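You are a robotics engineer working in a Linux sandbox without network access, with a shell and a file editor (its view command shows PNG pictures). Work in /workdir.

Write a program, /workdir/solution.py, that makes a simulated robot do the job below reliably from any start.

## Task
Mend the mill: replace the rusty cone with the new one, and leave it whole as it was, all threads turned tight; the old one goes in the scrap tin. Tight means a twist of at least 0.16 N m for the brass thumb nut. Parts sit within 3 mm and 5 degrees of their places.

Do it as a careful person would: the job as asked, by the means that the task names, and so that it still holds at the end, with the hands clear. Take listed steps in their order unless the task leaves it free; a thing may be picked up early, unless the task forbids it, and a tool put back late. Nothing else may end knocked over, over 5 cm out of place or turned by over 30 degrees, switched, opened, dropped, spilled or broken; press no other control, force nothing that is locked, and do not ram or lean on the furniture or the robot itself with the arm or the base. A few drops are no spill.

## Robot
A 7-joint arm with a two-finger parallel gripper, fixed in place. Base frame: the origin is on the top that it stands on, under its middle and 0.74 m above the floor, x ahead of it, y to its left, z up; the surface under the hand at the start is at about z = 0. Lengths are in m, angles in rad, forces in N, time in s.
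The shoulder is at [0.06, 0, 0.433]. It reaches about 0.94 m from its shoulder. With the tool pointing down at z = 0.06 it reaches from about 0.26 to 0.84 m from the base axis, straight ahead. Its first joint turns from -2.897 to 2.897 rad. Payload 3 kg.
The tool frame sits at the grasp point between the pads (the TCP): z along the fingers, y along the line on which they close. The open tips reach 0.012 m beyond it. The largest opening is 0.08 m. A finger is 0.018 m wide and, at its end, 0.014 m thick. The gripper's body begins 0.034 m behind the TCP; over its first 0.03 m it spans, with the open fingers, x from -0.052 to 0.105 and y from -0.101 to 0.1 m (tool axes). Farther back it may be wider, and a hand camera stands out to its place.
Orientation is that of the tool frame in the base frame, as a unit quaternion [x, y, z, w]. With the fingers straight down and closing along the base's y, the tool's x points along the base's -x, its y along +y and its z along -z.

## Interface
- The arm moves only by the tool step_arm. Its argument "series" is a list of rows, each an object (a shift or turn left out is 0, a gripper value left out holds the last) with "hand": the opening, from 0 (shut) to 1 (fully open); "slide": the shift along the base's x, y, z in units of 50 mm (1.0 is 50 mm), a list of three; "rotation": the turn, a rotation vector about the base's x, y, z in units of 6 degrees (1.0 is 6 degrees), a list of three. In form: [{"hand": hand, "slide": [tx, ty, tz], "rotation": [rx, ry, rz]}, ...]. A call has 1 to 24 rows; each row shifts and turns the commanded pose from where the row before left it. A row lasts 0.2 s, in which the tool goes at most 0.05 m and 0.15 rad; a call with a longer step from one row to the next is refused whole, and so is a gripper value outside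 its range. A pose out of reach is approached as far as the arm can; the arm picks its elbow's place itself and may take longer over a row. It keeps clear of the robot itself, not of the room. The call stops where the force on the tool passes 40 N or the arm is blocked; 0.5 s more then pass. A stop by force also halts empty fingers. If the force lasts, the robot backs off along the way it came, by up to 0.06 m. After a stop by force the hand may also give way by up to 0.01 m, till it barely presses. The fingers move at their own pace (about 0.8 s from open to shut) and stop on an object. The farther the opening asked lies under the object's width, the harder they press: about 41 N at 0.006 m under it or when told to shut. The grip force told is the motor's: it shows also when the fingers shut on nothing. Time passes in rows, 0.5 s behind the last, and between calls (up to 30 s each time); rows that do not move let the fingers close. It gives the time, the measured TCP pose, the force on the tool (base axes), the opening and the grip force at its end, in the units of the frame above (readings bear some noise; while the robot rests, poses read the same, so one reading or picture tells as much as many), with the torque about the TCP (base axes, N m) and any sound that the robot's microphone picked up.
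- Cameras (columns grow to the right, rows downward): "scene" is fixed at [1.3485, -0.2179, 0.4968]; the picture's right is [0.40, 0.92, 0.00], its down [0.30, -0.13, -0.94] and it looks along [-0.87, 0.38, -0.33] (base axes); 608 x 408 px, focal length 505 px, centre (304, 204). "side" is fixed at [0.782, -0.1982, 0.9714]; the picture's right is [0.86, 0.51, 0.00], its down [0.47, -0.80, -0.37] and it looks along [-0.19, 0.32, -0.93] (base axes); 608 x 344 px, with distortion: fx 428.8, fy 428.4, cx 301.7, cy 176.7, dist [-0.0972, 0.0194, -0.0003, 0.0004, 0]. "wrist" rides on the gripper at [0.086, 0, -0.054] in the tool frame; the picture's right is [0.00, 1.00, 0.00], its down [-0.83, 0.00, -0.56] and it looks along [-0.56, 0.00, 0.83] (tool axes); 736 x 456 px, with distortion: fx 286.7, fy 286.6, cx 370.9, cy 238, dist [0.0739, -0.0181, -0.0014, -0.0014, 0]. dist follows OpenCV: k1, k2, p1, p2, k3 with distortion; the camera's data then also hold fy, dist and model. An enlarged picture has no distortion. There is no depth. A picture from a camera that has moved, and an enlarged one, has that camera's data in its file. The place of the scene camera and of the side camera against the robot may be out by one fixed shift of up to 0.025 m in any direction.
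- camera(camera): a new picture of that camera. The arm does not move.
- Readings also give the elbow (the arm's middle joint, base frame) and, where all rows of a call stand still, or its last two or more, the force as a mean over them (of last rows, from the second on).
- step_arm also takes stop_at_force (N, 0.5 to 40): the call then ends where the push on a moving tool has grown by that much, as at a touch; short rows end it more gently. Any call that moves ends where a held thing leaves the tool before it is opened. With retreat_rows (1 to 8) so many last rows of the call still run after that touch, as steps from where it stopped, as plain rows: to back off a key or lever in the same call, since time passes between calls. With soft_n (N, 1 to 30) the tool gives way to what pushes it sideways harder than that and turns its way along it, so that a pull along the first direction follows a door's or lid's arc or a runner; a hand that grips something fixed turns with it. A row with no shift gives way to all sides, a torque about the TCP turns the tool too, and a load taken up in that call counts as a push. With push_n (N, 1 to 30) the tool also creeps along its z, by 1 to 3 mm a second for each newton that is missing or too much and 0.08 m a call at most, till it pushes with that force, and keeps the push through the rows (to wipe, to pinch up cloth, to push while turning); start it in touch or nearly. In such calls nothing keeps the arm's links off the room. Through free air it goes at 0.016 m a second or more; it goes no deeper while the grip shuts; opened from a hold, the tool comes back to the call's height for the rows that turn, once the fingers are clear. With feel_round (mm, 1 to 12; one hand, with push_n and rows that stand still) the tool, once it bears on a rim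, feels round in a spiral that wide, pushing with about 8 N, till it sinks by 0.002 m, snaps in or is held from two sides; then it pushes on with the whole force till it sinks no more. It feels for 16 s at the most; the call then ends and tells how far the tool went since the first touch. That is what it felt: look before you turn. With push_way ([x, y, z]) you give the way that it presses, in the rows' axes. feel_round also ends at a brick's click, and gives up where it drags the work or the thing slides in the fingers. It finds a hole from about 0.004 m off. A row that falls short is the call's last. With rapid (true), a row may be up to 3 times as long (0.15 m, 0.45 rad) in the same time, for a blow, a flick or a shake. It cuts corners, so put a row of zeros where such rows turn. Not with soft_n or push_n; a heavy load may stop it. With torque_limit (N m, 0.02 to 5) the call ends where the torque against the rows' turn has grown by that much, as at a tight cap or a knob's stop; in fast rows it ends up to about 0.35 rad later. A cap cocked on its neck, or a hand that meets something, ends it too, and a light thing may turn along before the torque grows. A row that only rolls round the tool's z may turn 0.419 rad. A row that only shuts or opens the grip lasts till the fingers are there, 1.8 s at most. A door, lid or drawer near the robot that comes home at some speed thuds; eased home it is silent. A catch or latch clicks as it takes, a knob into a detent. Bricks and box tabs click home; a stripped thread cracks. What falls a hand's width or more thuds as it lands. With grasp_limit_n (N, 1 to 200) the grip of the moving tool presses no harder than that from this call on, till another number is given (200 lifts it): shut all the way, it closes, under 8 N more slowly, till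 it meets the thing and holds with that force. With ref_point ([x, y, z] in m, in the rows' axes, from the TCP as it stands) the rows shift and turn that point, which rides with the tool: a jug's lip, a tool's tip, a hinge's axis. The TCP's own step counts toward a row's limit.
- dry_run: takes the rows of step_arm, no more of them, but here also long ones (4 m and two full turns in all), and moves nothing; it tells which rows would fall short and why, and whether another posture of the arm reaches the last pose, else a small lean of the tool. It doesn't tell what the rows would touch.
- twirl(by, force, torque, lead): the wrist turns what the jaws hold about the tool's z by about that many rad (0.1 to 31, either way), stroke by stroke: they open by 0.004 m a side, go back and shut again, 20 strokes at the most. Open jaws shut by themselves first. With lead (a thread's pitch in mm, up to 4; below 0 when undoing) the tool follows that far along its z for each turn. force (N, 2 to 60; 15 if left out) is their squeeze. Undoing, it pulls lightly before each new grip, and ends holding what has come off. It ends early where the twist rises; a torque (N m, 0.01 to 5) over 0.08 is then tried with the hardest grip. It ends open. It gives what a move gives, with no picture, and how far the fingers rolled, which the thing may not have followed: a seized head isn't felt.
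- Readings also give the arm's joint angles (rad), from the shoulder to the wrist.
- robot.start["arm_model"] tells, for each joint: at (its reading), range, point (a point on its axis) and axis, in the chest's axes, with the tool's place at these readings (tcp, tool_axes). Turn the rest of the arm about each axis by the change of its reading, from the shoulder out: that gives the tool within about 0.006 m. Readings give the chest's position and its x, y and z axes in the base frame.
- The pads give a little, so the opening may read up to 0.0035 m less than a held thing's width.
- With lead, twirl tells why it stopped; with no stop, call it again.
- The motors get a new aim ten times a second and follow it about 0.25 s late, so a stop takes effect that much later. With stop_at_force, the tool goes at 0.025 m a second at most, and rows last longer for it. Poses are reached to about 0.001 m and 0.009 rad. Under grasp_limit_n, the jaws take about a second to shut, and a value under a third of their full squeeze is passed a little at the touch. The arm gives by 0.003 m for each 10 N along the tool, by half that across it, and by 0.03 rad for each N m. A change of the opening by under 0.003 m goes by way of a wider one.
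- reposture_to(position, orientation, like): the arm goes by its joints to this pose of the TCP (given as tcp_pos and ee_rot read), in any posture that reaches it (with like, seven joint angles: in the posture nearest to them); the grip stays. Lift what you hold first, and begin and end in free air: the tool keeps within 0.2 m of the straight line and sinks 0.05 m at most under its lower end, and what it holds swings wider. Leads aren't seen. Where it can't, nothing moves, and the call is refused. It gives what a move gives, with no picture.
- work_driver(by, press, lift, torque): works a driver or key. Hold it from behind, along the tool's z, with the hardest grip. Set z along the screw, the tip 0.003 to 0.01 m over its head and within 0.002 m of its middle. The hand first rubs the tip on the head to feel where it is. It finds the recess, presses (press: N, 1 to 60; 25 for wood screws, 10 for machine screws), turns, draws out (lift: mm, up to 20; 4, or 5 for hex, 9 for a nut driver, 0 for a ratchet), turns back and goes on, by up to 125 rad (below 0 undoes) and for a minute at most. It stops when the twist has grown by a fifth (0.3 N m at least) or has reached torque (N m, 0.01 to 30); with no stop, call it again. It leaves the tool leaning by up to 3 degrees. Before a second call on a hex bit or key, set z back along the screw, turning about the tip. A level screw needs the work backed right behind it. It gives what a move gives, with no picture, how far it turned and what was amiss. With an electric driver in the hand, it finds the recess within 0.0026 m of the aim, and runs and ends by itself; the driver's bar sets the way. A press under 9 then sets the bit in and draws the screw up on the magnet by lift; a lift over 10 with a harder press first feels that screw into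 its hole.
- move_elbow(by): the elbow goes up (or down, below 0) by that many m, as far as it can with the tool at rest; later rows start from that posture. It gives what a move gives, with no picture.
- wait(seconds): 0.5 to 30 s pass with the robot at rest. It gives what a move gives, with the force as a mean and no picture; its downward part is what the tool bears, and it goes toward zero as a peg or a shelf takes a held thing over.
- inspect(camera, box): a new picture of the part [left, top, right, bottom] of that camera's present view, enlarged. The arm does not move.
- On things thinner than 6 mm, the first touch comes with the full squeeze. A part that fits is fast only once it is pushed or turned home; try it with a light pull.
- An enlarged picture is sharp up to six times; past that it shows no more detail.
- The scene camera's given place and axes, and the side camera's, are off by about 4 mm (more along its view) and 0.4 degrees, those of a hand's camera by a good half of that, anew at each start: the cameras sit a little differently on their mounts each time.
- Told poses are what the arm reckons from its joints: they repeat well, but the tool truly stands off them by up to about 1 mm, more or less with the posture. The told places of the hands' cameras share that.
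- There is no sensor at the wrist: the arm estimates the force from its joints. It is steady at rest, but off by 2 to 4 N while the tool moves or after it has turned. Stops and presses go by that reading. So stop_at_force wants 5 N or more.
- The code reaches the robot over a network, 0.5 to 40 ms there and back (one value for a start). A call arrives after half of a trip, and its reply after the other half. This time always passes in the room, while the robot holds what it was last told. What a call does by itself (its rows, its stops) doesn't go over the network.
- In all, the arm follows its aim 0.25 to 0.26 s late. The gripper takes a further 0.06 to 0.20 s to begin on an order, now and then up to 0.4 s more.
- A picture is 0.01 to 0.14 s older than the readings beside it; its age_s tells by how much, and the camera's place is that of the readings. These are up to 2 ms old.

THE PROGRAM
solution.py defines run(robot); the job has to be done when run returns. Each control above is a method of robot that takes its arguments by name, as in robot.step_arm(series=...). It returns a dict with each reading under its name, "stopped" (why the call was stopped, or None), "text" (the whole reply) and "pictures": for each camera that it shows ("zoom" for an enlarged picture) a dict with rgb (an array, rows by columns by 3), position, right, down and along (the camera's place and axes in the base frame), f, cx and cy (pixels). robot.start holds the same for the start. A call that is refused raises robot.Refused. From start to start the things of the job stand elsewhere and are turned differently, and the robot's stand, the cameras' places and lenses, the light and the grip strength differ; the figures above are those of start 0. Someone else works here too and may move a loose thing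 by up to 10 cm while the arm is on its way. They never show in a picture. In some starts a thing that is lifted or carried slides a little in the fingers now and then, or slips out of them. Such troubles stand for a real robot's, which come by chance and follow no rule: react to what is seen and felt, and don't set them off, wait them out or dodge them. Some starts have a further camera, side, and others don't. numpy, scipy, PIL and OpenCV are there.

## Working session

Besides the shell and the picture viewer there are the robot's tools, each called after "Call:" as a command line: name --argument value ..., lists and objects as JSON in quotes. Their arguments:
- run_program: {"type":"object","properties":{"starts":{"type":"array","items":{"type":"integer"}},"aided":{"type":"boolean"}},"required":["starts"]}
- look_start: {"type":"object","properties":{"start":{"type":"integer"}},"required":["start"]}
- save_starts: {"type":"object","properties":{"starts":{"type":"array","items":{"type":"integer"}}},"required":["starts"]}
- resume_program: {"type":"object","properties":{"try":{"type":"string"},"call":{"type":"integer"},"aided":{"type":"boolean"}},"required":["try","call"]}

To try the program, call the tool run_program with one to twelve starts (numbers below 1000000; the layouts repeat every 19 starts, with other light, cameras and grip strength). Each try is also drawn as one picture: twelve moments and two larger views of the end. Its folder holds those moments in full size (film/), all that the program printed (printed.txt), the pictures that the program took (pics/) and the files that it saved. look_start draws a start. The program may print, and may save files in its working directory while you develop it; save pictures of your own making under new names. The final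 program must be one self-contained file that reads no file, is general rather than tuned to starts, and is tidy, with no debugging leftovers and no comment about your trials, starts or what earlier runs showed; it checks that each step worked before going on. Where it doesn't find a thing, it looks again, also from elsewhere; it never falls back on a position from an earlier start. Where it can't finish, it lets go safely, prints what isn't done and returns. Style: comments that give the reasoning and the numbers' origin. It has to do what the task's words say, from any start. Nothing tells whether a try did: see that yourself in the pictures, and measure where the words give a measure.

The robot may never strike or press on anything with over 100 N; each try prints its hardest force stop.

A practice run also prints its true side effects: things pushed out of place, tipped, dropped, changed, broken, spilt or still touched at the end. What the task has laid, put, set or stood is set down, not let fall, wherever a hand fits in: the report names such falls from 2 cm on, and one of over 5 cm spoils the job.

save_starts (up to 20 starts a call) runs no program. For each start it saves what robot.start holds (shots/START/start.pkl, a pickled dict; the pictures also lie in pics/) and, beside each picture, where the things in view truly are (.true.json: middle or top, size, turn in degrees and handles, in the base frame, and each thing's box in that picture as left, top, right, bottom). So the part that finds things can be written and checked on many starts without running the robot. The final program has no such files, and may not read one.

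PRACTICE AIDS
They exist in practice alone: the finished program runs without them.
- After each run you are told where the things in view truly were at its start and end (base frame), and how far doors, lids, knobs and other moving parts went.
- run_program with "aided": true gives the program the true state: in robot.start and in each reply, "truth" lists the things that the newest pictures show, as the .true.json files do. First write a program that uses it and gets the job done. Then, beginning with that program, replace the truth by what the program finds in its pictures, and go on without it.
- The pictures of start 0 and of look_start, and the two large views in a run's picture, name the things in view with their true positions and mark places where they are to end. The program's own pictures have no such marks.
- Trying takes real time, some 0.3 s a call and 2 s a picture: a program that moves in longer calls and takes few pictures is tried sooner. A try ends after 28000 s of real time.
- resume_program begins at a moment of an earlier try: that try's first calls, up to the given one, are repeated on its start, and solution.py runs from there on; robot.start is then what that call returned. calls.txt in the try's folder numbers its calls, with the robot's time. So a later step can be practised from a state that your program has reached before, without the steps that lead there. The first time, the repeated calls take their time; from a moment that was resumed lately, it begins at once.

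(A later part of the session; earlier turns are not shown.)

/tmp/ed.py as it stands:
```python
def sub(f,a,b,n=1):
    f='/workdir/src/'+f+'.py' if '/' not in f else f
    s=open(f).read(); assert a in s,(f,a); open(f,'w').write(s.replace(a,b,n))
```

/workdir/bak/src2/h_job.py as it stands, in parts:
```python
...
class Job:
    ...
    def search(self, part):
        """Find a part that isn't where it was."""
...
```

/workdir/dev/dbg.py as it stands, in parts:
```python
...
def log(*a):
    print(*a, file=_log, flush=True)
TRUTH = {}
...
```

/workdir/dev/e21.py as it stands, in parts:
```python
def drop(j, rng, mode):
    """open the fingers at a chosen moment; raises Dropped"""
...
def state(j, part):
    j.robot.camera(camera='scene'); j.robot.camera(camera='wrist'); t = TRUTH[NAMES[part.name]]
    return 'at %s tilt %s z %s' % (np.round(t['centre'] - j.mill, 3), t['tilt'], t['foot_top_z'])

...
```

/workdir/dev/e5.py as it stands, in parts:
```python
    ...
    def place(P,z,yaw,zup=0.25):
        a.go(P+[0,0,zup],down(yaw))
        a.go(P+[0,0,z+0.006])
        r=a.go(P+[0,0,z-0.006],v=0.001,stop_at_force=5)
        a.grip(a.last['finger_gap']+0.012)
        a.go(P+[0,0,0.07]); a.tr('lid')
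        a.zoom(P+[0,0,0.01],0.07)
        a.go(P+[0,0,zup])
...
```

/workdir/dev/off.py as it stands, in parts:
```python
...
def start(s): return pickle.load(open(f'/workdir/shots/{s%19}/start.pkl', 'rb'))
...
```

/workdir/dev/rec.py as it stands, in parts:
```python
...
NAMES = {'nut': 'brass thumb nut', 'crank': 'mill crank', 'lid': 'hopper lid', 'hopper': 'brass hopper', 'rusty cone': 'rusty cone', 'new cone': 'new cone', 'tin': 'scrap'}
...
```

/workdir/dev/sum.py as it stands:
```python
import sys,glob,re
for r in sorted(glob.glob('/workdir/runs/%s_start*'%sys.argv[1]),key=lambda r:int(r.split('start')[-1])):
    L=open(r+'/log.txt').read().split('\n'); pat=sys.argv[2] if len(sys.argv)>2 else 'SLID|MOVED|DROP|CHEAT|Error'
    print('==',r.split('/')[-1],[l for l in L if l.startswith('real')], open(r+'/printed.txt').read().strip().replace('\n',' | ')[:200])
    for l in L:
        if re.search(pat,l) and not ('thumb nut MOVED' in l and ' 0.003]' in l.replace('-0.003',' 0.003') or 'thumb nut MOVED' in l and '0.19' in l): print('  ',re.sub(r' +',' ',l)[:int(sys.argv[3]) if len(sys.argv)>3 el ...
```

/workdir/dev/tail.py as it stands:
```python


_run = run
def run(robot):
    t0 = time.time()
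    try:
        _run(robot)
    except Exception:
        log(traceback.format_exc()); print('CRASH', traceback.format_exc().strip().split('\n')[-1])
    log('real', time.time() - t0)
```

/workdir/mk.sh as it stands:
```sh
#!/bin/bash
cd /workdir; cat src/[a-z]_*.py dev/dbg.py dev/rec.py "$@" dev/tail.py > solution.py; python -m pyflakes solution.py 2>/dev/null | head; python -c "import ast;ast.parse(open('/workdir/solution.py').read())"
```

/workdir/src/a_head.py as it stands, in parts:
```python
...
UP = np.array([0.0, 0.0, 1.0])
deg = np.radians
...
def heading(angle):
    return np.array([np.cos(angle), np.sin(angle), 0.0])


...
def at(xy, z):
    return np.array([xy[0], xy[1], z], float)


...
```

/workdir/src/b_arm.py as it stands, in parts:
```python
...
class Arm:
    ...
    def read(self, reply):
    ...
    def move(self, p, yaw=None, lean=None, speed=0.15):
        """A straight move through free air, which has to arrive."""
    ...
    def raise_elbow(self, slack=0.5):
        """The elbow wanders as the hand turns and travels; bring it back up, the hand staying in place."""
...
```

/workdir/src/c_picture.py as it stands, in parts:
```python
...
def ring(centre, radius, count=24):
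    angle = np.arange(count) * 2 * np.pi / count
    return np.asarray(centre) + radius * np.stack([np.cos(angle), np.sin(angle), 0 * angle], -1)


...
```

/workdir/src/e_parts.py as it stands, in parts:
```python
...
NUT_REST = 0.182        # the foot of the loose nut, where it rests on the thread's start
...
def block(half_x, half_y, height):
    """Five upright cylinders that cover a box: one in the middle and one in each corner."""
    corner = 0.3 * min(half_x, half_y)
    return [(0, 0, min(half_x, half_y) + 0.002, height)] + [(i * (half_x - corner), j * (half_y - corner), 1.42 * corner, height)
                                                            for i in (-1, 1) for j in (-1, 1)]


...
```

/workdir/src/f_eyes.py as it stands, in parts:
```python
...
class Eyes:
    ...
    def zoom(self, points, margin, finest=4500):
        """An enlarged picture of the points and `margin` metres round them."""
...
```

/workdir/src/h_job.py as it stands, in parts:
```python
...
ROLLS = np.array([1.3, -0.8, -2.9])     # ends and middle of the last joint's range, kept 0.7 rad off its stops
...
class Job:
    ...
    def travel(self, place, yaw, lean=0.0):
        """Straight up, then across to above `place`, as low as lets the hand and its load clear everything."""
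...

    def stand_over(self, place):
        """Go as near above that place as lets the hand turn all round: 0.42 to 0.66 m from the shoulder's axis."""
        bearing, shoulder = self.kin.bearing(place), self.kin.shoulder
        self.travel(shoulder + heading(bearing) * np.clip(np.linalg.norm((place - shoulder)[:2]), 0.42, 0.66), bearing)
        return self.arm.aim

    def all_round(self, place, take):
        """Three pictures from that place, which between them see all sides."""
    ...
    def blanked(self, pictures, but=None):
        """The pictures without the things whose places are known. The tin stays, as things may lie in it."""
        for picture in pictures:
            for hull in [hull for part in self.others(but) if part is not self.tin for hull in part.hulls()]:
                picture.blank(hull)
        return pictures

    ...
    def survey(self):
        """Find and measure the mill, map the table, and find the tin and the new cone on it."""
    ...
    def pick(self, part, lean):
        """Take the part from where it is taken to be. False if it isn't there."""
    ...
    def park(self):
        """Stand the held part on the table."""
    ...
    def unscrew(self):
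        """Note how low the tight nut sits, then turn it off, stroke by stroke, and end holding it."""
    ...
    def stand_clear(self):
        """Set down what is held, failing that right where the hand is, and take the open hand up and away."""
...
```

```bash
cd /workdir; python dev/sum.py 036 'DROPTEST|askew|pose |locate|Error|touched|width' 190; for s in 20 21 22 23; do tail -3 runs/036_start$s/log.txt | cut -c1-200; done
```

```text
== 036_start20 ['real 522.316027879715'] the nut slipped out of the fingers | looking for the nut | the nut slipped out of the fingers | looking for the nut | looking for the nut | the crank slipped out of the fingers | looking for the crank
   DROPTEST nut way fell at [-0. 0.001 0.19 ] tilt 0 z [0.182, 0.198]
    pose nut [0.5001 0.1194 0.182 ] tilt 0
   DROPTEST nut way OK at [-0. -0.149 0.008] tilt 0 z [0.0, 0.016] took 44
   DROPTEST nut tilt fell at [ 0.063 -0.145 0.008] tilt 180 z [0.0, 0.016]
    pose nut [ 0.5631 -0.025 0. ] tilt 0
    locate NUT_SHAPE 1 in 1.1 s
    pose nut [ 0.5627 -0.0264 0.0146] tilt 178
    askew nut cost 1.40 yaw, lean, last [102.6924 -30. 50. ] [ 0.5626 -0.0259 0.0155] [0.001 0. 0.0172]
   pick_askew nut -> True t 253.6 real 187
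    pose nut [ 0.5036 -0.0151 0. ] tilt 0
    locate NUT_SHAPE 1 in 0.9 s
    pose nut [ 0.5014 -0.0201 0.0136] tilt 90
    askew nut cost 0.76 yaw, lean, last [-61.3626 15. 50. ] [ 0.4947 -0.0078 0.0155] [-0.0104 0. 0.0191]
   pick_askew nut -> True t 335.2 real 239
   DROPTEST nut tilt OK at [-0. -0.149 0.008] tilt 0 z [0.0, 0.016] took 201
   DROPTEST crank way fell at [ 0.141 -0.077 0.01 ] tilt 163 z [-0.023, 0.043]
    pose crank [0.5001 0.1194 0.157 ] tilt 0
   width [0.4999 0.1195 0.1706] yaw -59.0 F [-1.8, 0.4, 0.3] gap 0.0177 q [ 0.2 0.3 0.1 2.5 -0.1 0.3 1.3] t 437.3 
    pose crank [0.6681 0.0659 0. ] tilt 0
    pose crank [0.6201 0.0329 0. ] tilt 0
    locate CRANK_SHAPE 1 in 8.1 s
    pose crank [0.6675 0.0598 0.0043] tilt 23
    askew crank cost 0.37 yaw, lean, last [ 36.7094 -30. -30. ] [0.6718 0.063 0.0172] [0.0054 0. 0.0187]
   pick_askew crank -> True t 480.4 real 337
    pose crank [ 0.5642 -0.0445 0. ] tilt 0
    pose crank [ 0.6212 -0.0775 0. ] tilt 0
    locate CRANK_SHAPE 1 in 9.1 s
    pose crank [ 0.5587 -0.0467 0.0097] tilt 21
    askew crank cost -0.53 yaw, lean, last [130.8385 0. -20. ] [ 0.5553 -0.0428 0.0227] [0.0003 0. 0.015 ]
   pick_askew crank -> True t 582.3 real 400
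    pose crank [ 0.5592 -0.0307 0. ] tilt 0
    pose crank [0.6912 0.0803 0. ] tilt 0
    locate CRANK_SHAPE 1 in 6.7 s
    pose crank [ 0.5646 -0.0306 0.0062] tilt 24
    askew crank cost -0.21 yaw, lean, last [-4.5232 25. 50. ] [ 0.5588 -0.0302 0.0189] [0.0001 0. 0.015 ]
   pick_askew crank -> True t 667.8 real 454
   DROPTEST crank way FAIL Trouble('the crank could not be set down') at [ 0.339 -0.044 0.025] tilt 171 z [-0.001, 0.052]
   DROPTEST lid way FAIL Trouble('there is no room for the lid') at [-0. 0.001 0.146] tilt 0 z [0.134, 0.157]
== 036_start21 ['real 1334.6504340171814'] the nut slipped out of the fingers | looking for the nut | the nut slipped out of the fingers | looking for the nut | the crank slipped out of the fingers | looking for the crank | the crank slipped o
   DROPTEST nut way fell at [-0. 0. 0.19] tilt 0 z [0.182, 0.198]
    pose nut [0.5001 0.1197 0.182 ] tilt 0
   DROPTEST nut way OK at [-0.015 -0.151 0.008] tilt 0 z [0.0, 0.016] took 46
   DROPTEST nut tilt fell at [-0.061 -0.089 0.008] tilt 180 z [0.0, 0.016]
    pose nut [0.4406 0.0298 0. ] tilt 0
    pose nut [0.4226 0.0388 0. ] tilt 0
   DROPTEST nut tilt FAIL Trouble('the hand met something on its way') at [-0.061 -0.089 0.008] tilt 180 z [0.0, 0.016]
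   DROPTEST crank way fell at [0.038 0.003 0.179] tilt 16 z [0.147, 0.211]
    pose crank [0.5001 0.1197 0.157 ] tilt 0
   DROPTEST crank way OK at [-0.06 -0.163 0.019] tilt 0 z [0.0, 0.038] took 58
   DROPTEST crank tilt fell at [-0.12 -0.193 0.014] tilt 90 z [-0.003, 0.031]
    pose crank [ 0.3956 -0.1054 0. ] tilt 0
    pose crank [0.4376 0.0236 0. ] tilt 0
    locate CRANK_SHAPE 1 in 8.3 s
    pose crank [ 0.4038 -0.1055 0.0148] tilt 97
    askew crank cost 0.55 yaw, lean, last [ 5.0984 5. 60. ] [ 0.3735 -0.036 0.0155] [-0.0132 0.072 0.0301]
   pick_askew crank -> True t 402.5 real 281
    pose crank [0.3057 0.1115 0. ] tilt 0
    pose crank [0.2727 0.1805 0. ] tilt 0
    locate CRANK_SHAPE 1 in 7.4 s
    pose crank [ 0.3077 0.1073 -0.0014] tilt 2
    pose crank [0.3057 0.1085 0. ] tilt 0
    pose crank [0.2757 0.1775 0. ] tilt 0
    locate CRANK_SHAPE 1 in 7.0 s
    pose crank [0.3085 0.1074 0.0002] tilt 4
    pose crank [0.2747 0.1767 0. ] tilt 0
    pose crank [0.3017 0.1347 0. ] tilt 0
    locate CRANK_SHAPE 1 in 6.8 s
    pose crank [0.3103 0.1352 0.0289] tilt 10
    askew crank cost -0.19 yaw, lean, last [-43.3418 25. 35. ] [0.3086 0.1368 0.0427] [0.0001 0. 0.015 ]
   width [0.3086 0.137 0.0429] yaw -43.3 F [0.5, 1.6, -0.7] gap 0.0 q [ 0.5 0.6 -0. 2.6 1.4 0.4 -0.1] t 517.4 
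   pick_askew crank -> False t 518.5 real 365
    pose crank [0.4417 0.0253 0. ] tilt 0
    pose crank [0.3157 0.0823 0. ] tilt 0
    locate CRANK_SHAPE 1 in 10.5 s
    pose crank [ 0.4405 0.0372 -0.0066] tilt 31
    askew crank cost -0.22 yaw, lean, last [ 79.1057 -30. 0. ] [0.5097 0.0244 0.0218] [ 0.0147 -0.0704 0.0246]
   width [0.5098 0.0241 0.0218] yaw 79.1 F [0.6, -0.9, 0.3] gap 0.0 q [-0.3 0.8 0.3 2.3 1.3 0.3 -2.8] t 567.5 
   pick_askew crank -> False t 568.6 real 400
    pose crank [0.2557 0.1715 0. ] tilt 0
    pose crank [0.1207 0.2525 0. ] tilt 0
    locate CRANK_SHAPE 1 in 6.4 s
    pose crank [0.2606 0.0432 0.0013] tilt 26
   pick_askew crank -> False t 587.0 real 417
    pose crank [0.1337 0.0073 0. ] tilt 0
    pose crank [ 0.1337 -0.0257 0. ] tilt 0
    locate CRANK_SHAPE 0 in 6.1 s
    pose crank [0.2737 0.1827 0. ] tilt 0
    pose crank [0.2917 0.1527 0. ] tilt 0
    locate CRANK_SHAPE 1 in 6.2 s
    pose crank [ 0.2744 0.1819 -0.0004] tilt 26
    askew crank cost -0.21 yaw, lean, last [29.568 30. 55. ] [0.3062 0.1176 0.0244] [ 0.0069 -0.0716 0.0244]
   width [0.3067 0.1176 0.0244] yaw 29.6 F [0.0, 0.1, -0.1] gap 0.0284 q [ 0.4 0.6 0. 2.6 -0.2 0.4 0.1] t 662.9 
   pick_askew crank -> False t 663.8 real 463
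    pose crank [0.5001 0.1197 0.157 ] tilt 0
   width [0.4998 0.1196 0.1712] yaw 64.0 F [0.4, -0.7, -1.9] gap 0.0179 q [ 0.4 0.3 -0.1 2.5 0.1 0.3 -0.9] t 688.9 
    pose crank [0.4427 0.0245 0. ] tilt 0
    pose crank [0.5657 0.1985 0. ] tilt 0
    locate CRANK_SHAPE 1 in 6.1 s
    pose crank [0.6563 0.2075 0.022 ] tilt 83
   pick_askew crank -> False t 703.6 real 490
    pose crank [0.6897 0.2547 0. ] tilt 0
    pose crank [0.5787 0.1857 0. ] tilt 0
    locate CRANK_SHAPE 1 in 6.3 s
    pose crank [0.7512 0.2417 0.0237] tilt 44
    askew crank cost -0.20 yaw, lean, last [ 82.4692 5. -35. ] [0.682 0.2676 0.041 ] [0.0016 0.072 0.025 ]
   width [0.6818 0.2677 0.0415] yaw 82.5 F [1.7, -0.4, -1.1] gap 0.0 q [ 0.4 1. -0. 1.5 -0.1 0.7 -0.9] t 762.8 
   pick_askew crank -> False t 764.3 real 523
    pose crank [0.6717 0.0643 0. ] tilt 0
    pose crank [0.6537 0.0253 0. ] tilt 0
    locate CRANK_SHAPE 0 in 6.4 s
    pose crank [0.6577 0.0485 0. ] tilt 0
    pose crank [0.6727 0.0695 0. ] tilt 0
    locate CRANK_SHAPE 1 in 6.9 s
    pose crank [0.6597 0.1528 0.0123] tilt 100
    askew crank cost 0.47 yaw, lean, last [-5.5748 -5. 60. ] [0.6447 0.2259 0.0155] [-0.0064 0.0713 0.0312]
   width [0.6446 0.2259 0.0153] yaw -5.6 F [0.5, -0.9, -0.7] gap 0.0 q [ 0.4 1. -0. 1.8 -0.1 0.3 0.5] t 861.0 
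   pick_askew crank -> False t 862.3 real 580
    pose crank [0.6887 0.2547 0. ] tilt 0
    pose crank [0.7487 0.2457 0. ] tilt 0
    locate CRANK_SHAPE 1 in 6.7 s
    pose crank [ 0.7334 0.1151 -0.0035] tilt 20
    askew crank cost -0.17 yaw, lean, last [72.3212 20. 0. ] [0.6646 0.132 0.0238] [-0.0138 0.0707 0.024 ]
   touched [0.6646 0.1324 0.0418] yaw 72.5 F [0.6, 0.6, 1.3] gap 0.0508 q [ 0.6 1. -0.4 1.6 0. 0.7 -0.9] t 929.8 stopped in row 8: the force on the tool changed by as much a
   pick_askew crank -> False t 929.8 real 614
    pose crank [0.6217 0.3499 0. ] tilt 0
    pose crank [0.7837 0.5119 0. ] tilt 0
    locate CRANK_SHAPE 1 in 6.1 s
    pose crank [0.6549 0.3585 0.0075] tilt 91
   pick_askew crank -> False t 948.9 real 630
    pose crank [0.8697 0.3379 0. ] tilt 0
    pose crank [0.7737 0.3949 0. ] tilt 0
    locate CRANK_SHAPE 0 in 5.7 s
   DROPTEST crank tilt FAIL Trouble('the crank was not found in a pose in whic at [-0.214 0.026 0.019] tilt 0 z [0.0, 0.038]
   DROPTEST lid way fell at [-0.011 -0.133 0.012] tilt 0 z [0.0, 0.023]
    pose lid [ 0.4893 -0.0124 0. ] tilt 0
   DROPTEST lid way OK at [-0.014 -0.167 0.012] tilt 0 z [0.0, 0.023] took 78
   DROPTEST lid tin fell at [0.251 0.137 0.03 ] tilt 31 z [-0.007, 0.066]
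    pose lid [0.7527 0.2514 0. ] tilt 0
    locate LID_SHAPE 1 in 1.8 s
    pose lid [0.7494 0.2517 0.0167] tilt 31
   pick_askew lid -> False t 1105.9 real 734
    pose lid [0.7467 0.2514 0. ] tilt 0
    locate LID_SHAPE 1 in 2.0 s
    pose lid [0.7477 0.2507 0.0222] tilt 32
   pick_askew lid -> False t 1128.2 real 748
    locate LID_SHAPE 1 in 1.7 s
    pose lid [0.7489 0.2501 0.0218] tilt 31
    askew lid cost -0.04 yaw, lean, last [ 69.598 15. -15. ] [0.753 0.261 0.0416] [0.0002 0. 0.0234]
   pick_askew lid -> True t 1160.1 real 764
   DROPTEST lid tin OK at [-0.015 -0.166 0.012] tilt 0 z [0.0, 0.023] took 149
   DROPTEST lid plate fell at [ 0.088 -0.096 0.012] tilt 180 z [0.0, 0.023]
    pose lid [0.5001 0.1197 0.134 ] tilt 0
   width [0.5003 0.1196 0.1573] yaw 120.0 F [1.1, -0.8, -0.4] gap 0.0184 q [ 0.3 0.3 -0.1 2.5 0.1 0.3 -1.9] t 1252.0 
    pose lid [0.5883 0.0229 0. ] tilt 0
    locate LID_SHAPE 1 in 1.9 s
    pose lid [0.5881 0.0229 0.0073] tilt 1
    pose lid [0.5883 0.0229 0. ] tilt 0
    locate LID_SHAPE 1 in 1.8 s
    pose lid [0.588 0.023 0.007] tilt 1
    pose lid [0.5873 0.0199 0. ] tilt 0
    locate LID_SHAPE 1 in 1.7 s
    pose lid [0.5879 0.0232 0.0093] tilt 1
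   touched [0.5893 0.0235 0.0355] yaw 172.4 F [-0.1, -0.2, 1.1] gap 0.0485 q [ 0. 0.8 0. 2.2 -0. 0.2 -2.9] t 1340.0 stopped in row 12: the force on the tool changed by as much 
   width [0.5883 0.0238 0.0374] yaw 172.4 F [-1.7, 0.5, 0.4] gap 0.0 q [ 0. 0.8 0. 2.2 -0. 0.2 -2.9] t 1342.8 
    locate LID_SHAPE 0 in 1.5 s
    locate LID_SHAPE 0 in 1.6 s
    locate LID_SHAPE 0 in 1.4 s
    locate LID_SHAPE 0 in 1.5 s
    locate LID_SHAPE 1 in 1.8 s
    pose lid [0.5944 0.0325 0.0162] tilt 22
   pick_askew lid -> False t 1432.0 real 969
    locate LID_SHAPE 0 in 2.0 s
    locate LID_SHAPE 0 in 1.5 s
    locate LID_SHAPE 0 in 1.4 s
    locate LID_SHAPE 0 in 1.4 s
    locate LID_SHAPE 0 in 1.5 s
    locate LID_SHAPE 0 in 1.7 s
    locate LID_SHAPE 0 in 1.6 s
    locate LID_SHAPE 0 in 1.6 s
    locate LID_SHAPE 0 in 1.5 s
    locate LID_SHAPE 0 in 1.6 s
    locate LID_SHAPE 0 in 1.6 s
    locate LID_SHAPE 0 in 1.6 s
   DROPTEST lid plate FAIL Trouble('the lid was not found in a pose in which at [ 0.088 -0.096 0.012] tilt 180 z [0.0, 0.023]
   DROPTEST hopper way fell at [-0.001 -0.008 0.12 ] tilt 11 z [0.088, 0.153]
    locate HOPPER_SHAPE 0 in 1.1 s
    pose hopper [0.5001 0.1197 0.093 ] tilt 0
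   touched [0.5029 0.0757 0.1458] yaw -0.1 F [-0.3, 0.1, 2.5] gap 0.016 q [ 0.3 0.7 -0.2 1.9 0.2 1.4 -0. ] t 1697.4 stopped in row 12: the force on the tool changed by as much 
   width [0.5023 0.0762 0.1499] yaw -0.1 F [0.4, -6.1, 9.7] gap 0.0 q [ 0.3 0.7 -0.2 1.9 0.2 1.4 0. ] t 1699.7 
    pose hopper [0.584 0.0354 0. ] tilt 0
    pose hopper [0.599 0.0564 0. ] tilt 0
    locate HOPPER_SHAPE 0 in 2.2 s
    pose hopper [0.59 0.0234 0. ] tilt 0
    pose hopper [0.647 0.0804 0. ] tilt 0
    locate HOPPER_SHAPE 0 in 2.3 s
    pose hopper [0.636 0.0872 0. ] tilt 0
    pose hopper [0.63 0.0692 0. ] tilt 0
    locate HOPPER_SHAPE 0 in 2.5 s
    locate HOPPER_SHAPE 0 in 3.0 s
    locate HOPPER_SHAPE 0 in 2.4 s
    locate HOPPER_SHAPE 0 in 2.4 s
    pose hopper [0.618 0.2056 0. ] tilt 0
    pose hopper [0.609 0.1426 0. ] tilt 0
    locate HOPPER_SHAPE 0 in 2.7 s
    pose hopper [0.616 0.1794 0. ] tilt 0
    pose hopper [0.631 0.1044 0. ] tilt 0
    locate HOPPER_SHAPE 0 in 2.0 s
    locate HOPPER_SHAPE 0 in 2.4 s
    pose hopper [0.248 0.0902 0. ] tilt 0
    pose hopper [0.212 0.0752 0. ] tilt 0
    locate HOPPER_SHAPE 0 in 2.3 s
    locate HOPPER_SHAPE 0 in 2.5 s
    locate HOPPER_SHAPE 0 in 2.4 s
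    pose hopper [0.813 0.1974 0. ] tilt 0
   DROPTEST hopper way FAIL Trouble('the arm cannot reach [0.771 0.207 0.245]' at [-0. 0. 0.117] tilt 0 z [0.093, 0.14]
== 036_start22 ['real 1243.2646131515503'] the nut slipped out of the fingers | looking for the nut | looking for the nut | looking for the nut | looking for the nut | the crank slipped out of the fingers | looking for the crank | the lid slip
   DROPTEST nut way fell at [0.088 0.164 0.008] tilt 180 z [0.0, 0.016]
    pose nut [0.3911 0.5653 0. ] tilt 0
    locate NUT_SHAPE 1 in 0.9 s
    pose nut [ 0.3943 0.5632 -0.0037] tilt 17
    askew nut cost -0.36 yaw, lean, last [121.9533 20. 5. ] [0.3922 0.5667 0.0155] [-0.001 0. 0.0199]
   pick_askew nut -> True t 205.5 real 150
    pose nut [0.3943 0.5974 0. ] tilt 0
    locate NUT_SHAPE 1 in 0.8 s
    pose nut [ 0.3955 0.5963 -0.0046] tilt 15
    askew nut cost -0.54 yaw, lean, last [108.8443 10. -5. ] [0.3943 0.5998 0.0155] [-0.0017 0. 0.0204]
   pick_askew nut -> True t 278.2 real 191
    pose nut [0.3636 0.6132 0. ] tilt 0
    locate NUT_SHAPE 1 in 1.2 s
    pose nut [0.364 0.6139 0.0153] tilt 175
    askew nut cost 1.84 yaw, lean, last [115.5759 0. 55. ] [0.3646 0.6127 0.0155] [-0.0005 0. 0.0218]
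   pick_askew nut -> True t 346.0 real 238
    pose nut [0.3017 0.2466 0. ] tilt 0
    locate NUT_SHAPE 1 in 1.4 s
    pose nut [0.3012 0.2483 0.0131] tilt 173
    askew nut cost 1.67 yaw, lean, last [-19.1802 50. -30. ] [0.2995 0.2489 0.0155] [-0.0027 0. 0.0174]
   pick_askew nut -> True t 428.1 real 286
   DROPTEST nut way FAIL Trouble('the nut was not found in a pose in which at [0.073 0.104 0.015] tilt 90 z [-0.005, 0.035]
   DROPTEST crank way fell at [0.201 0.105 0.014] tilt 90 z [-0.003, 0.031]
    pose crank [0.3045 0.4026 0.157 ] tilt 0
   width [0.3046 0.4021 0.1722] yaw -23.0 F [-1.1, -0.1, 2.1] gap 0.013 q [ 1.2 0.3 -0.1 2.5 0.1 0.4 1.4] t 508.4 
    pose crank [0.3461 0.4887 0. ] tilt 0
    pose crank [0.2021 0.4977 0. ] tilt 0
    locate CRANK_SHAPE 1 in 7.0 s
    pose crank [0.1359 0.4336 0.0066] tilt 88
   pick_askew crank -> False t 530.5 real 366
    pose crank [0.2501 0.4857 0. ] tilt 0
    pose crank [0.4811 0.4677 0. ] tilt 0
    locate CRANK_SHAPE 1 in 9.7 s
    pose crank [0.1378 0.5537 0.04 ] tilt 73
   pick_askew crank -> False t 563.0 real 396
    pose crank [0.3331 0.5779 0. ] tilt 0
    pose crank [0.2761 0.5179 0. ] tilt 0
    locate CRANK_SHAPE 1 in 7.0 s
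    pose crank [0.241 0.5754 0.016 ] tilt 81
   pick_askew crank -> False t 612.1 real 425
    pose crank [0.4311 0.3545 0. ] tilt 0
    pose crank [0.3561 0.3395 0. ] tilt 0
   DROPTEST crank way FAIL Trouble('the hand met something on its way') at [0.201 0.105 0.014] tilt 90 z [-0.003, 0.031]
   DROPTEST lid way fell at [0.087 0.18 0.012] tilt 0 z [0.0, 0.023]
    pose lid [0.3045 0.4026 0.134 ] tilt 0
   width [0.3047 0.4021 0.1574] yaw 105.6 F [-1.2, -0.3, -0.7] gap 0.0187 q [ 0.8 0.4 0.2 2.5 -0.2 0.3 -0.7] t 704.2 
    pose lid [0.3901 0.5832 0. ] tilt 0
   DROPTEST lid way OK at [0.09 0.136 0.012] tilt 0 z [0.0, 0.023] took 81
   DROPTEST lid tin fell at [0.276 0.103 0.029] tilt 22 z [-0.003, 0.061]
    pose lid [0.5757 0.5025 0. ] tilt 0
    locate LID_SHAPE 1 in 1.8 s
    pose lid [0.5766 0.5032 0.0183] tilt 23
    askew lid cost -0.07 yaw, lean, last [199.3898 -10. 15. ] [0.5852 0.5062 0.0395] [0.0007 0. 0.0243]
   pick_askew lid -> True t 807.9 real 545
   DROPTEST lid tin OK at [0.092 0.136 0.012] tilt 0 z [0.0, 0.023] took 127
   DROPTEST lid plate fell at [0.186 0.061 0.015] tilt 165 z [-0.008, 0.038]
    pose lid [0.3045 0.4026 0.134 ] tilt 0
   width [0.3047 0.4025 0.1567] yaw 210.0 F [-0.3, -0.5, -0.7] gap 0.0185 q [ 1.2 0.3 -0.1 2.5 0.2 0.3 -2.8] t 918.0 
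    pose lid [0.4938 0.462 0. ] tilt 0
    locate LID_SHAPE 1 in 2.0 s
    pose lid [0.4916 0.4626 0.011 ] tilt 18
    askew lid cost -0.51 yaw, lean, last [201.3898 5. -15. ] [0.4849 0.46 0.0328] [-0.0008 0. 0.0243]
   touched [0.4859 0.4607 0.0396] yaw 201.4 F [-0.1, 0.1, 0.5] gap 0.0546 q [ 1. 0.9 -0.2 1.8 0.3 0.3 -2.8] t 937.7 stopped in row 12: the force on the tool changed by as much 
   pick_askew lid -> False t 937.7 real 621
    pose lid [0.4938 0.462 0. ] tilt 0
    locate LID_SHAPE 1 in 1.7 s
    pose lid [0.4918 0.4628 0.0105] tilt 15
    askew lid cost -0.56 yaw, lean, last [203.9983 0. -15. ] [0.4863 0.4603 0.0327] [0.0001 0. 0.0231]
   touched [0.4864 0.4603 0.0398] yaw 203.9 F [-0.7, -0.1, 0.9] gap 0.0546 q [ 0.7 0.9 0.1 1.8 -0.2 0.5 -2.6] t 974.4 stopped in row 12: the force on the tool changed by as much 
   pick_askew lid -> False t 974.4 real 640
    locate LID_SHAPE 0 in 1.7 s
    locate LID_SHAPE 0 in 1.6 s
    pose lid [0.4898 0.465 0. ] tilt 0
    locate LID_SHAPE 1 in 1.7 s
    pose lid [0.4916 0.4635 0.0103] tilt 16
    askew lid cost -0.55 yaw, lean, last [205.0185 5. -10. ] [0.486 0.4609 0.0325] [0.0002 0. 0.0234]
   touched [0.486 0.4605 0.0388] yaw 205.3 F [-0.2, -0.1, 2.0] gap 0.0546 q [ 0.8 0.9 0.1 1.8 -0.2 0.3 -2.6] t 1043.2 stopped in row 12: the force on the tool changed by as much 
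   pick_askew lid -> False t 1043.2 real 681
    locate LID_SHAPE 1 in 1.5 s
    pose lid [0.492 0.4646 0.0113] tilt 16
    askew lid cost -0.54 yaw, lean, last [215.862 0. -15. ] [0.4868 0.4609 0.0334] [0.0004 0. 0.0237]
   touched [0.4871 0.4616 0.0398] yaw 215.7 F [-0.5, 0.5, 0.1] gap 0.0546 q [ 0.8 0.9 -0. 1.8 0. 0.4 -3. ] t 1072.2 stopped in row 12: the force on the tool changed by as much 
   pick_askew lid -> False t 1072.2 real 697
    locate LID_SHAPE 0 in 2.0 s
    locate LID_SHAPE 0 in 1.4 s
    locate LID_SHAPE 0 in 1.6 s
    locate LID_SHAPE 0 in 1.4 s
    locate LID_SHAPE 0 in 1.3 s
    locate LID_SHAPE 0 in 1.5 s
    locate LID_SHAPE 0 in 1.4 s
    locate LID_SHAPE 0 in 1.4 s
    locate LID_SHAPE 0 in 1.4 s
    locate LID_SHAPE 0 in 1.4 s
    locate LID_SHAPE 0 in 1.4 s
    locate LID_SHAPE 0 in 1.6 s
    locate LID_SHAPE 0 in 1.4 s
   DROPTEST lid plate FAIL Trouble('the lid was not found in a pose in which at [0.187 0.062 0.015] tilt 166 z [-0.008, 0.037]
   DROPTEST hopper way fell at [ 0.292 0.333 -0.703] tilt 66 z [-0.758, -0.649]
    locate HOPPER_SHAPE 0 in 1.0 s
    pose hopper [0.3045 0.4026 0.093 ] tilt 0
   width [0.3175 0.3618 0.1406] yaw 15.4 F [-0.1, -1.3, -1.6] gap 0.0 q [ 0.8 0.6 -0. 2. 0.4 1.2 0.3] t 1362.6 
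    pose hopper [0.4977 0.4648 0. ] tilt 0
    pose hopper [0.5127 0.4678 0. ] tilt 0
    locate HOPPER_SHAPE 0 in 2.2 s
    pose hopper [0.5277 0.5398 0. ] tilt 0
    pose hopper [0.4947 0.5398 0. ] tilt 0
    locate HOPPER_SHAPE 0 in 2.3 s
    pose hopper [0.5137 0.4716 0. ] tilt 0
    pose hopper [0.4117 0.4506 0. ] tilt 0
    locate HOPPER_SHAPE 0 in 2.2 s
    pose hopper [0.2977 0.6088 0. ] tilt 0
    pose hopper [0.2617 0.5548 0. ] tilt 0
    locate HOPPER_SHAPE 0 in 2.2 s
    pose hopper [0.2207 0.4446 0. ] tilt 0
    pose hopper [0.1637 0.3966 0. ] tilt 0
    locate HOPPER_SHAPE 0 in 2.0 s
    pose hopper [0.2417 0.554 0. ] tilt 0
    locate HOPPER_SHAPE 0 in 1.9 s
    pose hopper [0.5227 0.533 0. ] tilt 0
    pose hopper [0.5917 0.602 0. ] tilt 0
   DROPTEST hopper way FAIL Trouble('the arm cannot reach [0.579 0.643 0.245]' at [ 0.292 0.333 -0.703] tilt 66 z [-0.758, -0.649]
   DROPTEST rusty cone way fell at [0.065 0.141 0.013] tilt 97 z [-0.01, 0.035]
    pose rusty cone [0.3045 0.4026 0.083 ] tilt 0
   width [0.3046 0.4025 0.1579] yaw 143.5 F [1.9, 1.9, -0.3] gap 0.0078 q [ 0.8 0.4 0.2 2.5 -0.2 0.3 -1.3] t 1652.0 
    pose rusty cone [0.472 0.4506 0. ] tilt 0
    pose rusty cone [0.194 0.4686 0. ] tilt 0
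    locate CONE_SHAPE 1 in 5.8 s
    pose rusty cone [0.3888 0.5845 0.0157] tilt 95
    askew rusty cone cost 0.60 yaw, lean, last [65.4718 15. 65. ] [0.3632 0.5283 0.0155] [-0.0398 0. 0.0597]
   pick_askew rusty cone -> True t 1698.3 real 1084
    pose rusty cone [0.2928 0.2955 0. ] tilt 0
    pose rusty cone [0.1748 0.3775 0. ] tilt 0
    locate CONE_SHAPE 1 in 5.8 s
    pose rusty cone [0.3097 0.2412 0.0131] tilt 95
    askew rusty cone cost 1.67 yaw, lean, last [-30.5957 50. 65. ] [0.2566 0.2726 0.0155] [-0.059 0. 0.0357]
   DROPTEST rusty cone way FAIL Trouble('the hand met something on its way') at [-0.032 -0.138 0.013] tilt 97 z [-0.01, 0.035]
   DROPTEST new cone tilt fell at [0.158 0.136 0.014] tilt 96 z [-0.016, 0.043]
    pose new cone [0.3081 0.5844 0. ] tilt 0
    pose new cone [0.2821 0.5744 0. ] tilt 0
    locate CONE_SHAPE 1 in 6.0 s
    pose new cone [0.435 0.5028 0.0065] tilt 73
    askew new cone cost -0.31 yaw, lean, last [236.0389 -10. 65. ] [0.4682 0.552 0.0243] [0.0018 0. 0.0625]
   pick_askew new cone -> True t 1879.6 real 1195
   DROPTEST new cone tilt OK at [0.09 0.09 0.045] tilt 0 z [0.0, 0.09] took 159
== 036_start23 ['real 633.5674567222595'] looking for the tin | the nut slipped out of the fingers | looking for the nut | the nut slipped out of the fingers | looking for the nut | the crank slipped out of the fingers | looking for the crank
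    pose tin [ 0.8026 -0.0185 0. ] tilt 0
   DROPTEST nut way fell at [-0.001 0. 0.19 ] tilt 0 z [0.182, 0.198]
    pose nut [0.5507 0.1195 0.182 ] tilt 0
   DROPTEST nut way OK at [ 0. -0.151 0.008] tilt 0 z [0.0, 0.016] took 45
   DROPTEST nut tilt fell at [-0.001 -0.164 0.008] tilt 0 z [0.0, 0.016]
    pose nut [ 0.5507 -0.0456 0. ] tilt 0
   DROPTEST nut tilt OK at [-0.001 -0.151 0.008] tilt 0 z [0.0, 0.016] took 74
   DROPTEST crank way fell at [0.032 0.01 0.178] tilt 4 z [0.156, 0.2]
    pose crank [0.5507 0.1195 0.157 ] tilt 0
   DROPTEST crank way OK at [ 0.089 -0.181 0.019] tilt 0 z [0.0, 0.038] took 61
   DROPTEST crank tilt fell at [ 0.118 -0.149 0.014] tilt 90 z [-0.003, 0.031]
    pose crank [ 0.6376 -0.0486 0. ] tilt 0
    pose crank [ 0.6856 -0.0306 0. ] tilt 0
    locate CRANK_SHAPE 1 in 7.9 s
    pose crank [ 0.6393 -0.0553 0.0162] tilt 94
    askew crank cost 0.17 yaw, lean, last [102.3242 45. -35. ] [ 0.7045 -0.0169 0.0155] [ 0.0048 -0.0718 0.0267]
   DROPTEST crank tilt FAIL Trouble('the arm cannot reach [ 0.704 -0.017 0.07 at [ 0.118 -0.149 0.014] tilt 90 z [-0.003, 0.031]
   DROPTEST lid way fell at [ 0.074 -0.218 0.012] tilt 180 z [0.0, 0.023]
    pose lid [ 0.6228 -0.0998 0. ] tilt 0
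    locate LID_SHAPE 1 in 2.1 s
    pose lid [ 0.6247 -0.0989 0.0078] tilt 0
   touched [ 0.6271 -0.098 0.0357] yaw 69.6 F [-2.5, -0.4, 0.9] gap 0.0483 q [-0.2 0.8 -0. 2. 0. 0.3 -1.4] t 478.6 stopped in row 12: the force on the tool changed by as much 
   width [ 0.6259 -0.0981 0.0376] yaw 69.6 F [-2.8, -0.8, -2.5] gap 0.0 q [-0.2 0.8 -0. 2. 0. 0.3 -1.4] t 482.8 
    pose lid [ 0.6228 -0.0998 0. ] tilt 0
    locate LID_SHAPE 1 in 1.9 s
    pose lid [ 0.6246 -0.0985 0.0077] tilt 0
   touched [ 0.6259 -0.0988 0.0358] yaw 50.6 F [0.2, 1.1, 1.2] gap 0.0483 q [-0.1 0.8 -0.1 2. 0.1 0.3 -1.1] t 523.4 stopped in row 12: the force on the tool passed its limit at
   width [ 0.6252 -0.0981 0.0377] yaw 50.6 F [1.5, -1.4, 0.0] gap 0.0 q [-0.1 0.8 -0.1 2. 0.1 0.3 -1.1] t 526.0 
    locate LID_SHAPE 0 in 1.4 s
    pose lid [0.5507 0.1195 0.134 ] tilt 0
   width [0.5508 0.1196 0.1572] yaw 50.2 F [-0.7, -0.4, -1.5] gap 0.0183 q [ 0.4 0.4 -0.1 2.4 0.1 0.4 -0.7] t 572.2 
    locate LID_SHAPE 0 in 1.5 s
    locate LID_SHAPE 0 in 1.5 s
    locate LID_SHAPE 0 in 1.7 s
    locate LID_SHAPE 0 in 1.6 s
    locate LID_SHAPE 0 in 1.5 s
    locate LID_SHAPE 0 in 1.5 s
    locate LID_SHAPE 0 in 1.4 s
    locate LID_SHAPE 0 in 1.5 s
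    locate LID_SHAPE 0 in 1.4 s
    locate LID_SHAPE 0 in 1.7 s
    locate LID_SHAPE 0 in 1.4 s
    locate LID_SHAPE 0 in 1.5 s
    locate LID_SHAPE 0 in 1.3 s
   DROPTEST lid way FAIL Trouble('the lid was not found in a pose in which at [ 0.074 -0.218 0.012] tilt 180 z [0.0, 0.023]
   DROPTEST hopper way fell at [-0.001 0. 0.117] tilt 0 z [0.093, 0.14]
    locate HOPPER_SHAPE 0 in 1.0 s
    pose hopper [0.5507 0.1195 0.093 ] tilt 0
   DROPTEST hopper way OK at [-0.001 0. 0.117] tilt 0 z [0.093, 0.14] took 65
   DROPTEST hopper tilt fell at [-0.001 0. 0.117] tilt 0 z [0.093, 0.14]
    pose hopper [ 0.386 -0.0906 0. ] tilt 0
   DROPTEST hopper tilt OK at [-0.001 0. 0.117] tilt 0 z [0.093, 0.14] took 70
   DROPTEST hopper tin FAIL Trouble('the arm cannot reach [ 0.87 -0.027 0.34 at [-0.001 0. 0.117] tilt 0 z [0.093, 0.14]
   # hopper lid HELD [-0.001   0.0006  0.011 ] yaw 0 tilt 0 t 742.2
   # hopper lid free [0.501 0.12  0.146] yaw 0 tilt 0 t 743.1
real 522.316027879715
   best yaw hopper [ 0.021 -1.833]
DROPTEST hopper way FAIL Trouble('the arm cannot reach [0.771 0.207 0.245]' at [-0.     0.     0.117] tilt 0 z [0.093, 0.14]
real 1334.6504340171814
set_down   -> True t 1951.3 real 1241
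DROPTEST new cone tilt OK   at [0.09  0.09  0.045] tilt 0 z [0.0, 0.09] took 159
real 1243.2646131515503
parking_place  -> (array([ 0.4307, -0.0155,  0.    ]), np.float64(-0.5235987755982984)) t 936.3 real 623
set_down   -> True t 949.2 real 632
real 633.5674567222595
```

```bash
cd /workdir && cat > /tmp/v1.py <<'E'
import glob,re
n=0;tot=0
for r in sorted(glob.glob('runs/0*_start*')):
    try: L=open(r+'/log.txt').read().split('\n')
    except: continue
    if any('DROPTEST' in l for l in L): continue
    if not any(' HELD ' in l for l in L): continue
    tot+=1; held=sum(' HELD ' in l for l in L); out=[]
    for i,l in enumerate(L):
        if l.startswith('DROP'):
            h=[x for x in L[:i] if ' HELD ' in x][-1]; name=h.split('#')[1].split('HELD')[0].strip(); t0=float(h.split(' t ')[1]); t1=float(re.search(r' t ([\d.]+)',l).group(1))
            end=[x for x in L[i-3:i+14] if name in x and ('MOVED' in x or 'free' in x)]
            out.append('%s dt %.1f tcp %s -> %s'%(name,t1-t0,re.sub(' +',' ',l[10:l.index(']')+1]),re.sub(' +',' ',re.sub(r'by \[.*?\]| t .*','',end[-1].split(name)[1])) if end else ''))
    print(r[5:],held,' | '.join(out))
E
python /tmp/v1.py | awk 'NF>2 {print} NF<=2 {n++; h+=$2} END {print n, "runs without drops, holds", h}' | cut -c1-260; grep -B12 "nut tilt FAIL" runs/036_start21/log.txt | cut -c1-170; grep -B6 "way FAIL Trouble('the hand met" runs/036_start22/log.txt | cut -c1-170
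```

```text
017_start2 2 new cone dt 2.1 tcp  [0.4997 0.1202 0.2998] ->  free [ 0.795 -0.036 0.014] yaw -62 tilt 96
027_start23 8 hopper lid dt 3.4 tcp  [0.6155 0.0311 0.2805] ->  MOVED [ 0.571 -0.727 -0.728] yaw 135 tilt 180
027_start28 11 new cone dt 0.0 tcp  [0.6897 0.0825 0.182 ] ->  free [0.69 0.083 0.045] yaw 47 tilt 0
031_start36 10 hopper lid dt 0.0 tcp  [0.5786 0.4243 0.125 ] ->  free [0.34 0.438 0.146] yaw -135 tilt 0
031_start37 2 mill crank dt 0.0 tcp  [0.2689 0.4383 0.2807] ->  free [0.371 0.575 0.014] yaw -104 tilt 90
031_start48 11 new cone dt 0.0 tcp  [ 0.432 -0.1998 0.2713] ->  free [ 0.432 -0.201 0.045] yaw -50 tilt 0 | new cone dt 0.0 tcp  [ 0.4326 -0.2003 0.1668] ->  free [ 0.432 -0.201 0.045] yaw -50 tilt 0
031_start49 11 hopper lid dt 0.0 tcp  [0.7957 0.1196 0.1419] ->  free [0.789 0.143 0.012] yaw -49 tilt 0 | hopper lid dt 0.0 tcp  [0.7993 0.1249 0.2542] ->  free [0.45 0.12 0.146] yaw -51 tilt 0
033_start34 3 hopper lid dt 5.5 tcp  [0.4892 0.5519 0.2468] ->  free [0.5 0.549 0.027] yaw 177 tilt 26
033_start35 10 hopper lid dt 0.0 tcp  [0.4201 0.1533 0.1486] ->  free [0.415 0.148 0.012] yaw -30 tilt 0
33 runs without drops, holds 185
DROPTEST nut tilt fell at [-0.061 -0.089  0.008] tilt 180 z [0.0, 0.016]
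DROP       [ 0.4856 -0.0302  0.1443] yaw 90.2 F [0.1, -0.3, -1.0] gap 0.0486 q [-0.2  0.3  0.1  2.6 -0.1  0.2 -1.6] t 219.2 
standing nut    -> [array([0.4406, 0.0298]), array([0.4226, 0.0388])] t 233.1 real 174
   pose nut [0.4406 0.0298 0.    ] tilt 0
   TRUE brass thumb nut [0.439, 0.031, 0.008] 153.0 180 [0.0, 0.016]
   best yaw nut [-0.008 -1.309]
  check nut moved [0. 0.] err [ 1.6 -1.2] yaw err 0.0 share 0.50
pick nut  -> False t 247.6 real 180
   pose nut [0.4226 0.0388 0.    ] tilt 0
   TRUE brass thumb nut [0.439, 0.031, 0.008] 153.0 180 [0.0, 0.016]
   best yaw nut [-0.003  0.   ]
  check nut moved [13.4 -8.2] err [-3.  -0.4] yaw err 0.0 share 0.62
DROPTEST nut tilt FAIL Trouble('the hand met something on its way') at [-0.061 -0.089  0.008] tilt 180 z [0.0, 0.016]
  check crank moved [0. 0.] err [ -68.4 -188.1] yaw err 131.0 share 0.17
pick crank  -> False t 649.0 real 444
   pose crank [0.3561 0.3395 0.    ] tilt 0
   TRUE mill crank [0.505, 0.508, 0.014] -81.0 90 [-0.003, 0.031]
   best yaw crank [-0.014  0.175]
   # rusty cone MOVED [0.304 0.403 0.128] by [0. 0. 0.] yaw 64 tilt 0 t 656.4 tcp [0.3611 0.3393 0.1192] gap 0.0441
DROPTEST crank way FAIL Trouble('the hand met something on its way') at [0.201 0.105 0.014] tilt 90 z [-0.003, 0.031]
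--
  check rusty cone moved [0. 0.] err [-97.2 112.5] yaw err 0.0 share 0.34
pick rusty cone  -> False t 1768.6 real 1126
   locate CONE_SHAPE 1 in 5.8 s
   pose rusty cone [0.3097 0.2412 0.0131] tilt 95
   TRUE rusty cone [0.272, 0.265, 0.013] 150.0 97 [-0.01, 0.035]
   askew rusty cone cost 1.67 yaw, lean, last [-30.5957  50.      65.    ] [0.2566 0.2726 0.0155] [-0.059   0.      0.0357]
DROPTEST rusty cone way FAIL Trouble('the hand met something on its way') at [-0.032 -0.138  0.013] tilt 97 z [-0.01, 0.035]
```

```bash
cd /workdir && cp -r src bak/src3 && python - <<'E'
import sys; sys.path.insert(0,'/tmp')
from ed import sub
sub('h_job','''    def stand_over(self, place):
        """Go as near above that place as lets the hand turn all round: 0.42 to 0.66 m from the shoulder's axis."""
        bearing, shoulder = self.kin.bearing(place), self.kin.shoulder
        self.travel(shoulder + heading(bearing) * np.clip(np.linalg.norm((place - shoulder)[:2]), 0.42, 0.66), bearing)
        return self.arm.aim
''','''    def within_reach(self, place):
        """The nearest place at which the hand can turn all round: 0.4 to 0.66 m from the shoulder's axis."""
        distance = np.clip(np.linalg.norm((place - self.kin.shoulder)[:2]), 0.4, 0.66)
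        return at(self.kin.shoulder + distance * heading(self.kin.bearing(place)), place[2])

    def stand_over(self, place):
        self.travel(self.within_reach(place), self.kin.bearing(place))
        return self.arm.aim

    def orbit(self, place, radius):
        """Three enlarged pictures of that place, taken at a slant from three sides."""
        pictures = []
        for yaw in self.kin.bearing(place) - ROLLS * 0.85 + 0.15 * 0.8:
            self.arm.move(at(self.arm.aim, max(self.arm.aim[2], 0.3)))
            self.arm.move(self.within_reach(at(place, 0.3) - 0.2 * heading(yaw)), yaw, 0.0)
            self.arm.raise_elbow()
            pictures.append(self.eyes.zoom(np.vstack([ring(place + UP * z, radius) for z in (0, 0.05)]), 0))
        return pictures
''')
E
python - <<'E'
s=open('/workdir/dev/e21.py').read()
head=s[:s.index('PLAN = ')]
open('/workdir/dev/e22.py','w').write(head+'''
def pack(pictures):
    return [dict(png=cv2.imencode('.png', np.nan_to_num(p.rgb).astype(np.uint8))[1], mask=np.packbits(np.isnan(p.rgb[..., 0])), **{k: getattr(p, k) for k in ('position', 'axes', 'focal', 'centre', 'dist', 'size')}) for p in pictures]
PLAN = {'nut': ['way', 'tilt', 'tilt', 'plate'], 'crank': ['way', 'way', 'tilt', 'tin', 'plate'], 'lid': ['way', 'tin', 'plate'], 'hopper': ['way', 'way', 'tilt', 'tin'], 'rusty cone': ['way', 'tilt', 'tin'], 'new cone': ['tilt', 'way']}
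def _run0(robot):
    j = Job(robot); a = j.arm; rng = np.random.default_rng(int(float(np.asarray(robot.start['pictures']['wrist']['rgb']).sum() % 99973))); D = []
    j.survey(); j.unscrew()
    for part in j.parts[:6]:
        mode = rng.choice(PLAN[part.name])
        if mode == 'tin' and np.linalg.norm((j.tin.foot - j.kin.shoulder)[:2]) > 0.68: mode = 'tilt'
        try:
            if not a.holding and not j.pick(part, part.lean): log('DROPTEST', part.name, 'no pick'); continue
            try: drop(j, rng, mode)
            except Dropped: pass
            a.read(robot.wait(seconds=3)); a.move(at(a.aim, 0.33))
            log('DROPTEST', part.name, mode, 'fell', state(j, part)); t = TRUTH[NAMES[part.name]]; c = np.array(t['centre'])
            if c[2] < -0.01: continue
            spindle = np.linalg.norm((c - j.mill)[:2]) < 0.05
            centre = at(c[:2] + rng.uniform(-0.07, 0.07, 2), 0); near = at(j.mill, part.seat) if spindle else at(c[:2] + rng.uniform(-0.01, 0.01, 2), 0)
            top = j.all_round(at(j.stand_over(centre), 0.33), lambda: j.eyes.zoom(ring(centre, 0.15), 0))
            side = j.orbit(near, 0.07)
            if not spindle: j.blanked(top, part); j.blanked(side, part)
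            D.append(dict(name=part.name, truth=TRUTH[NAMES[part.name]], all=dict(TRUTH), centre=centre, near=near, top=pack(top), side=pack(side), spindle=spindle, mill=j.mill)); pickle.dump(D, open('fall.pkl', 'wb'))
            if spindle:
                for _ in range(3):
                    part.foot = j.mill + UP * (NUT_REST if part is j.nut else part.seat); part.yaw = deg(t['yaw']) if part is j.crank else j.mill_yaw
                    if j.pick(part, part.lean): j.park(); break
                else: return
            else:
                j.table.block(c)
        except Trouble as e:
            a.robot = robot; log('DROPTEST', part.name, mode, 'FAIL', repr(e)[:60]); j.stand_clear(); part.foot = None
''')
E
./mk.sh dev/e22.py
```

```text
(no output)
```

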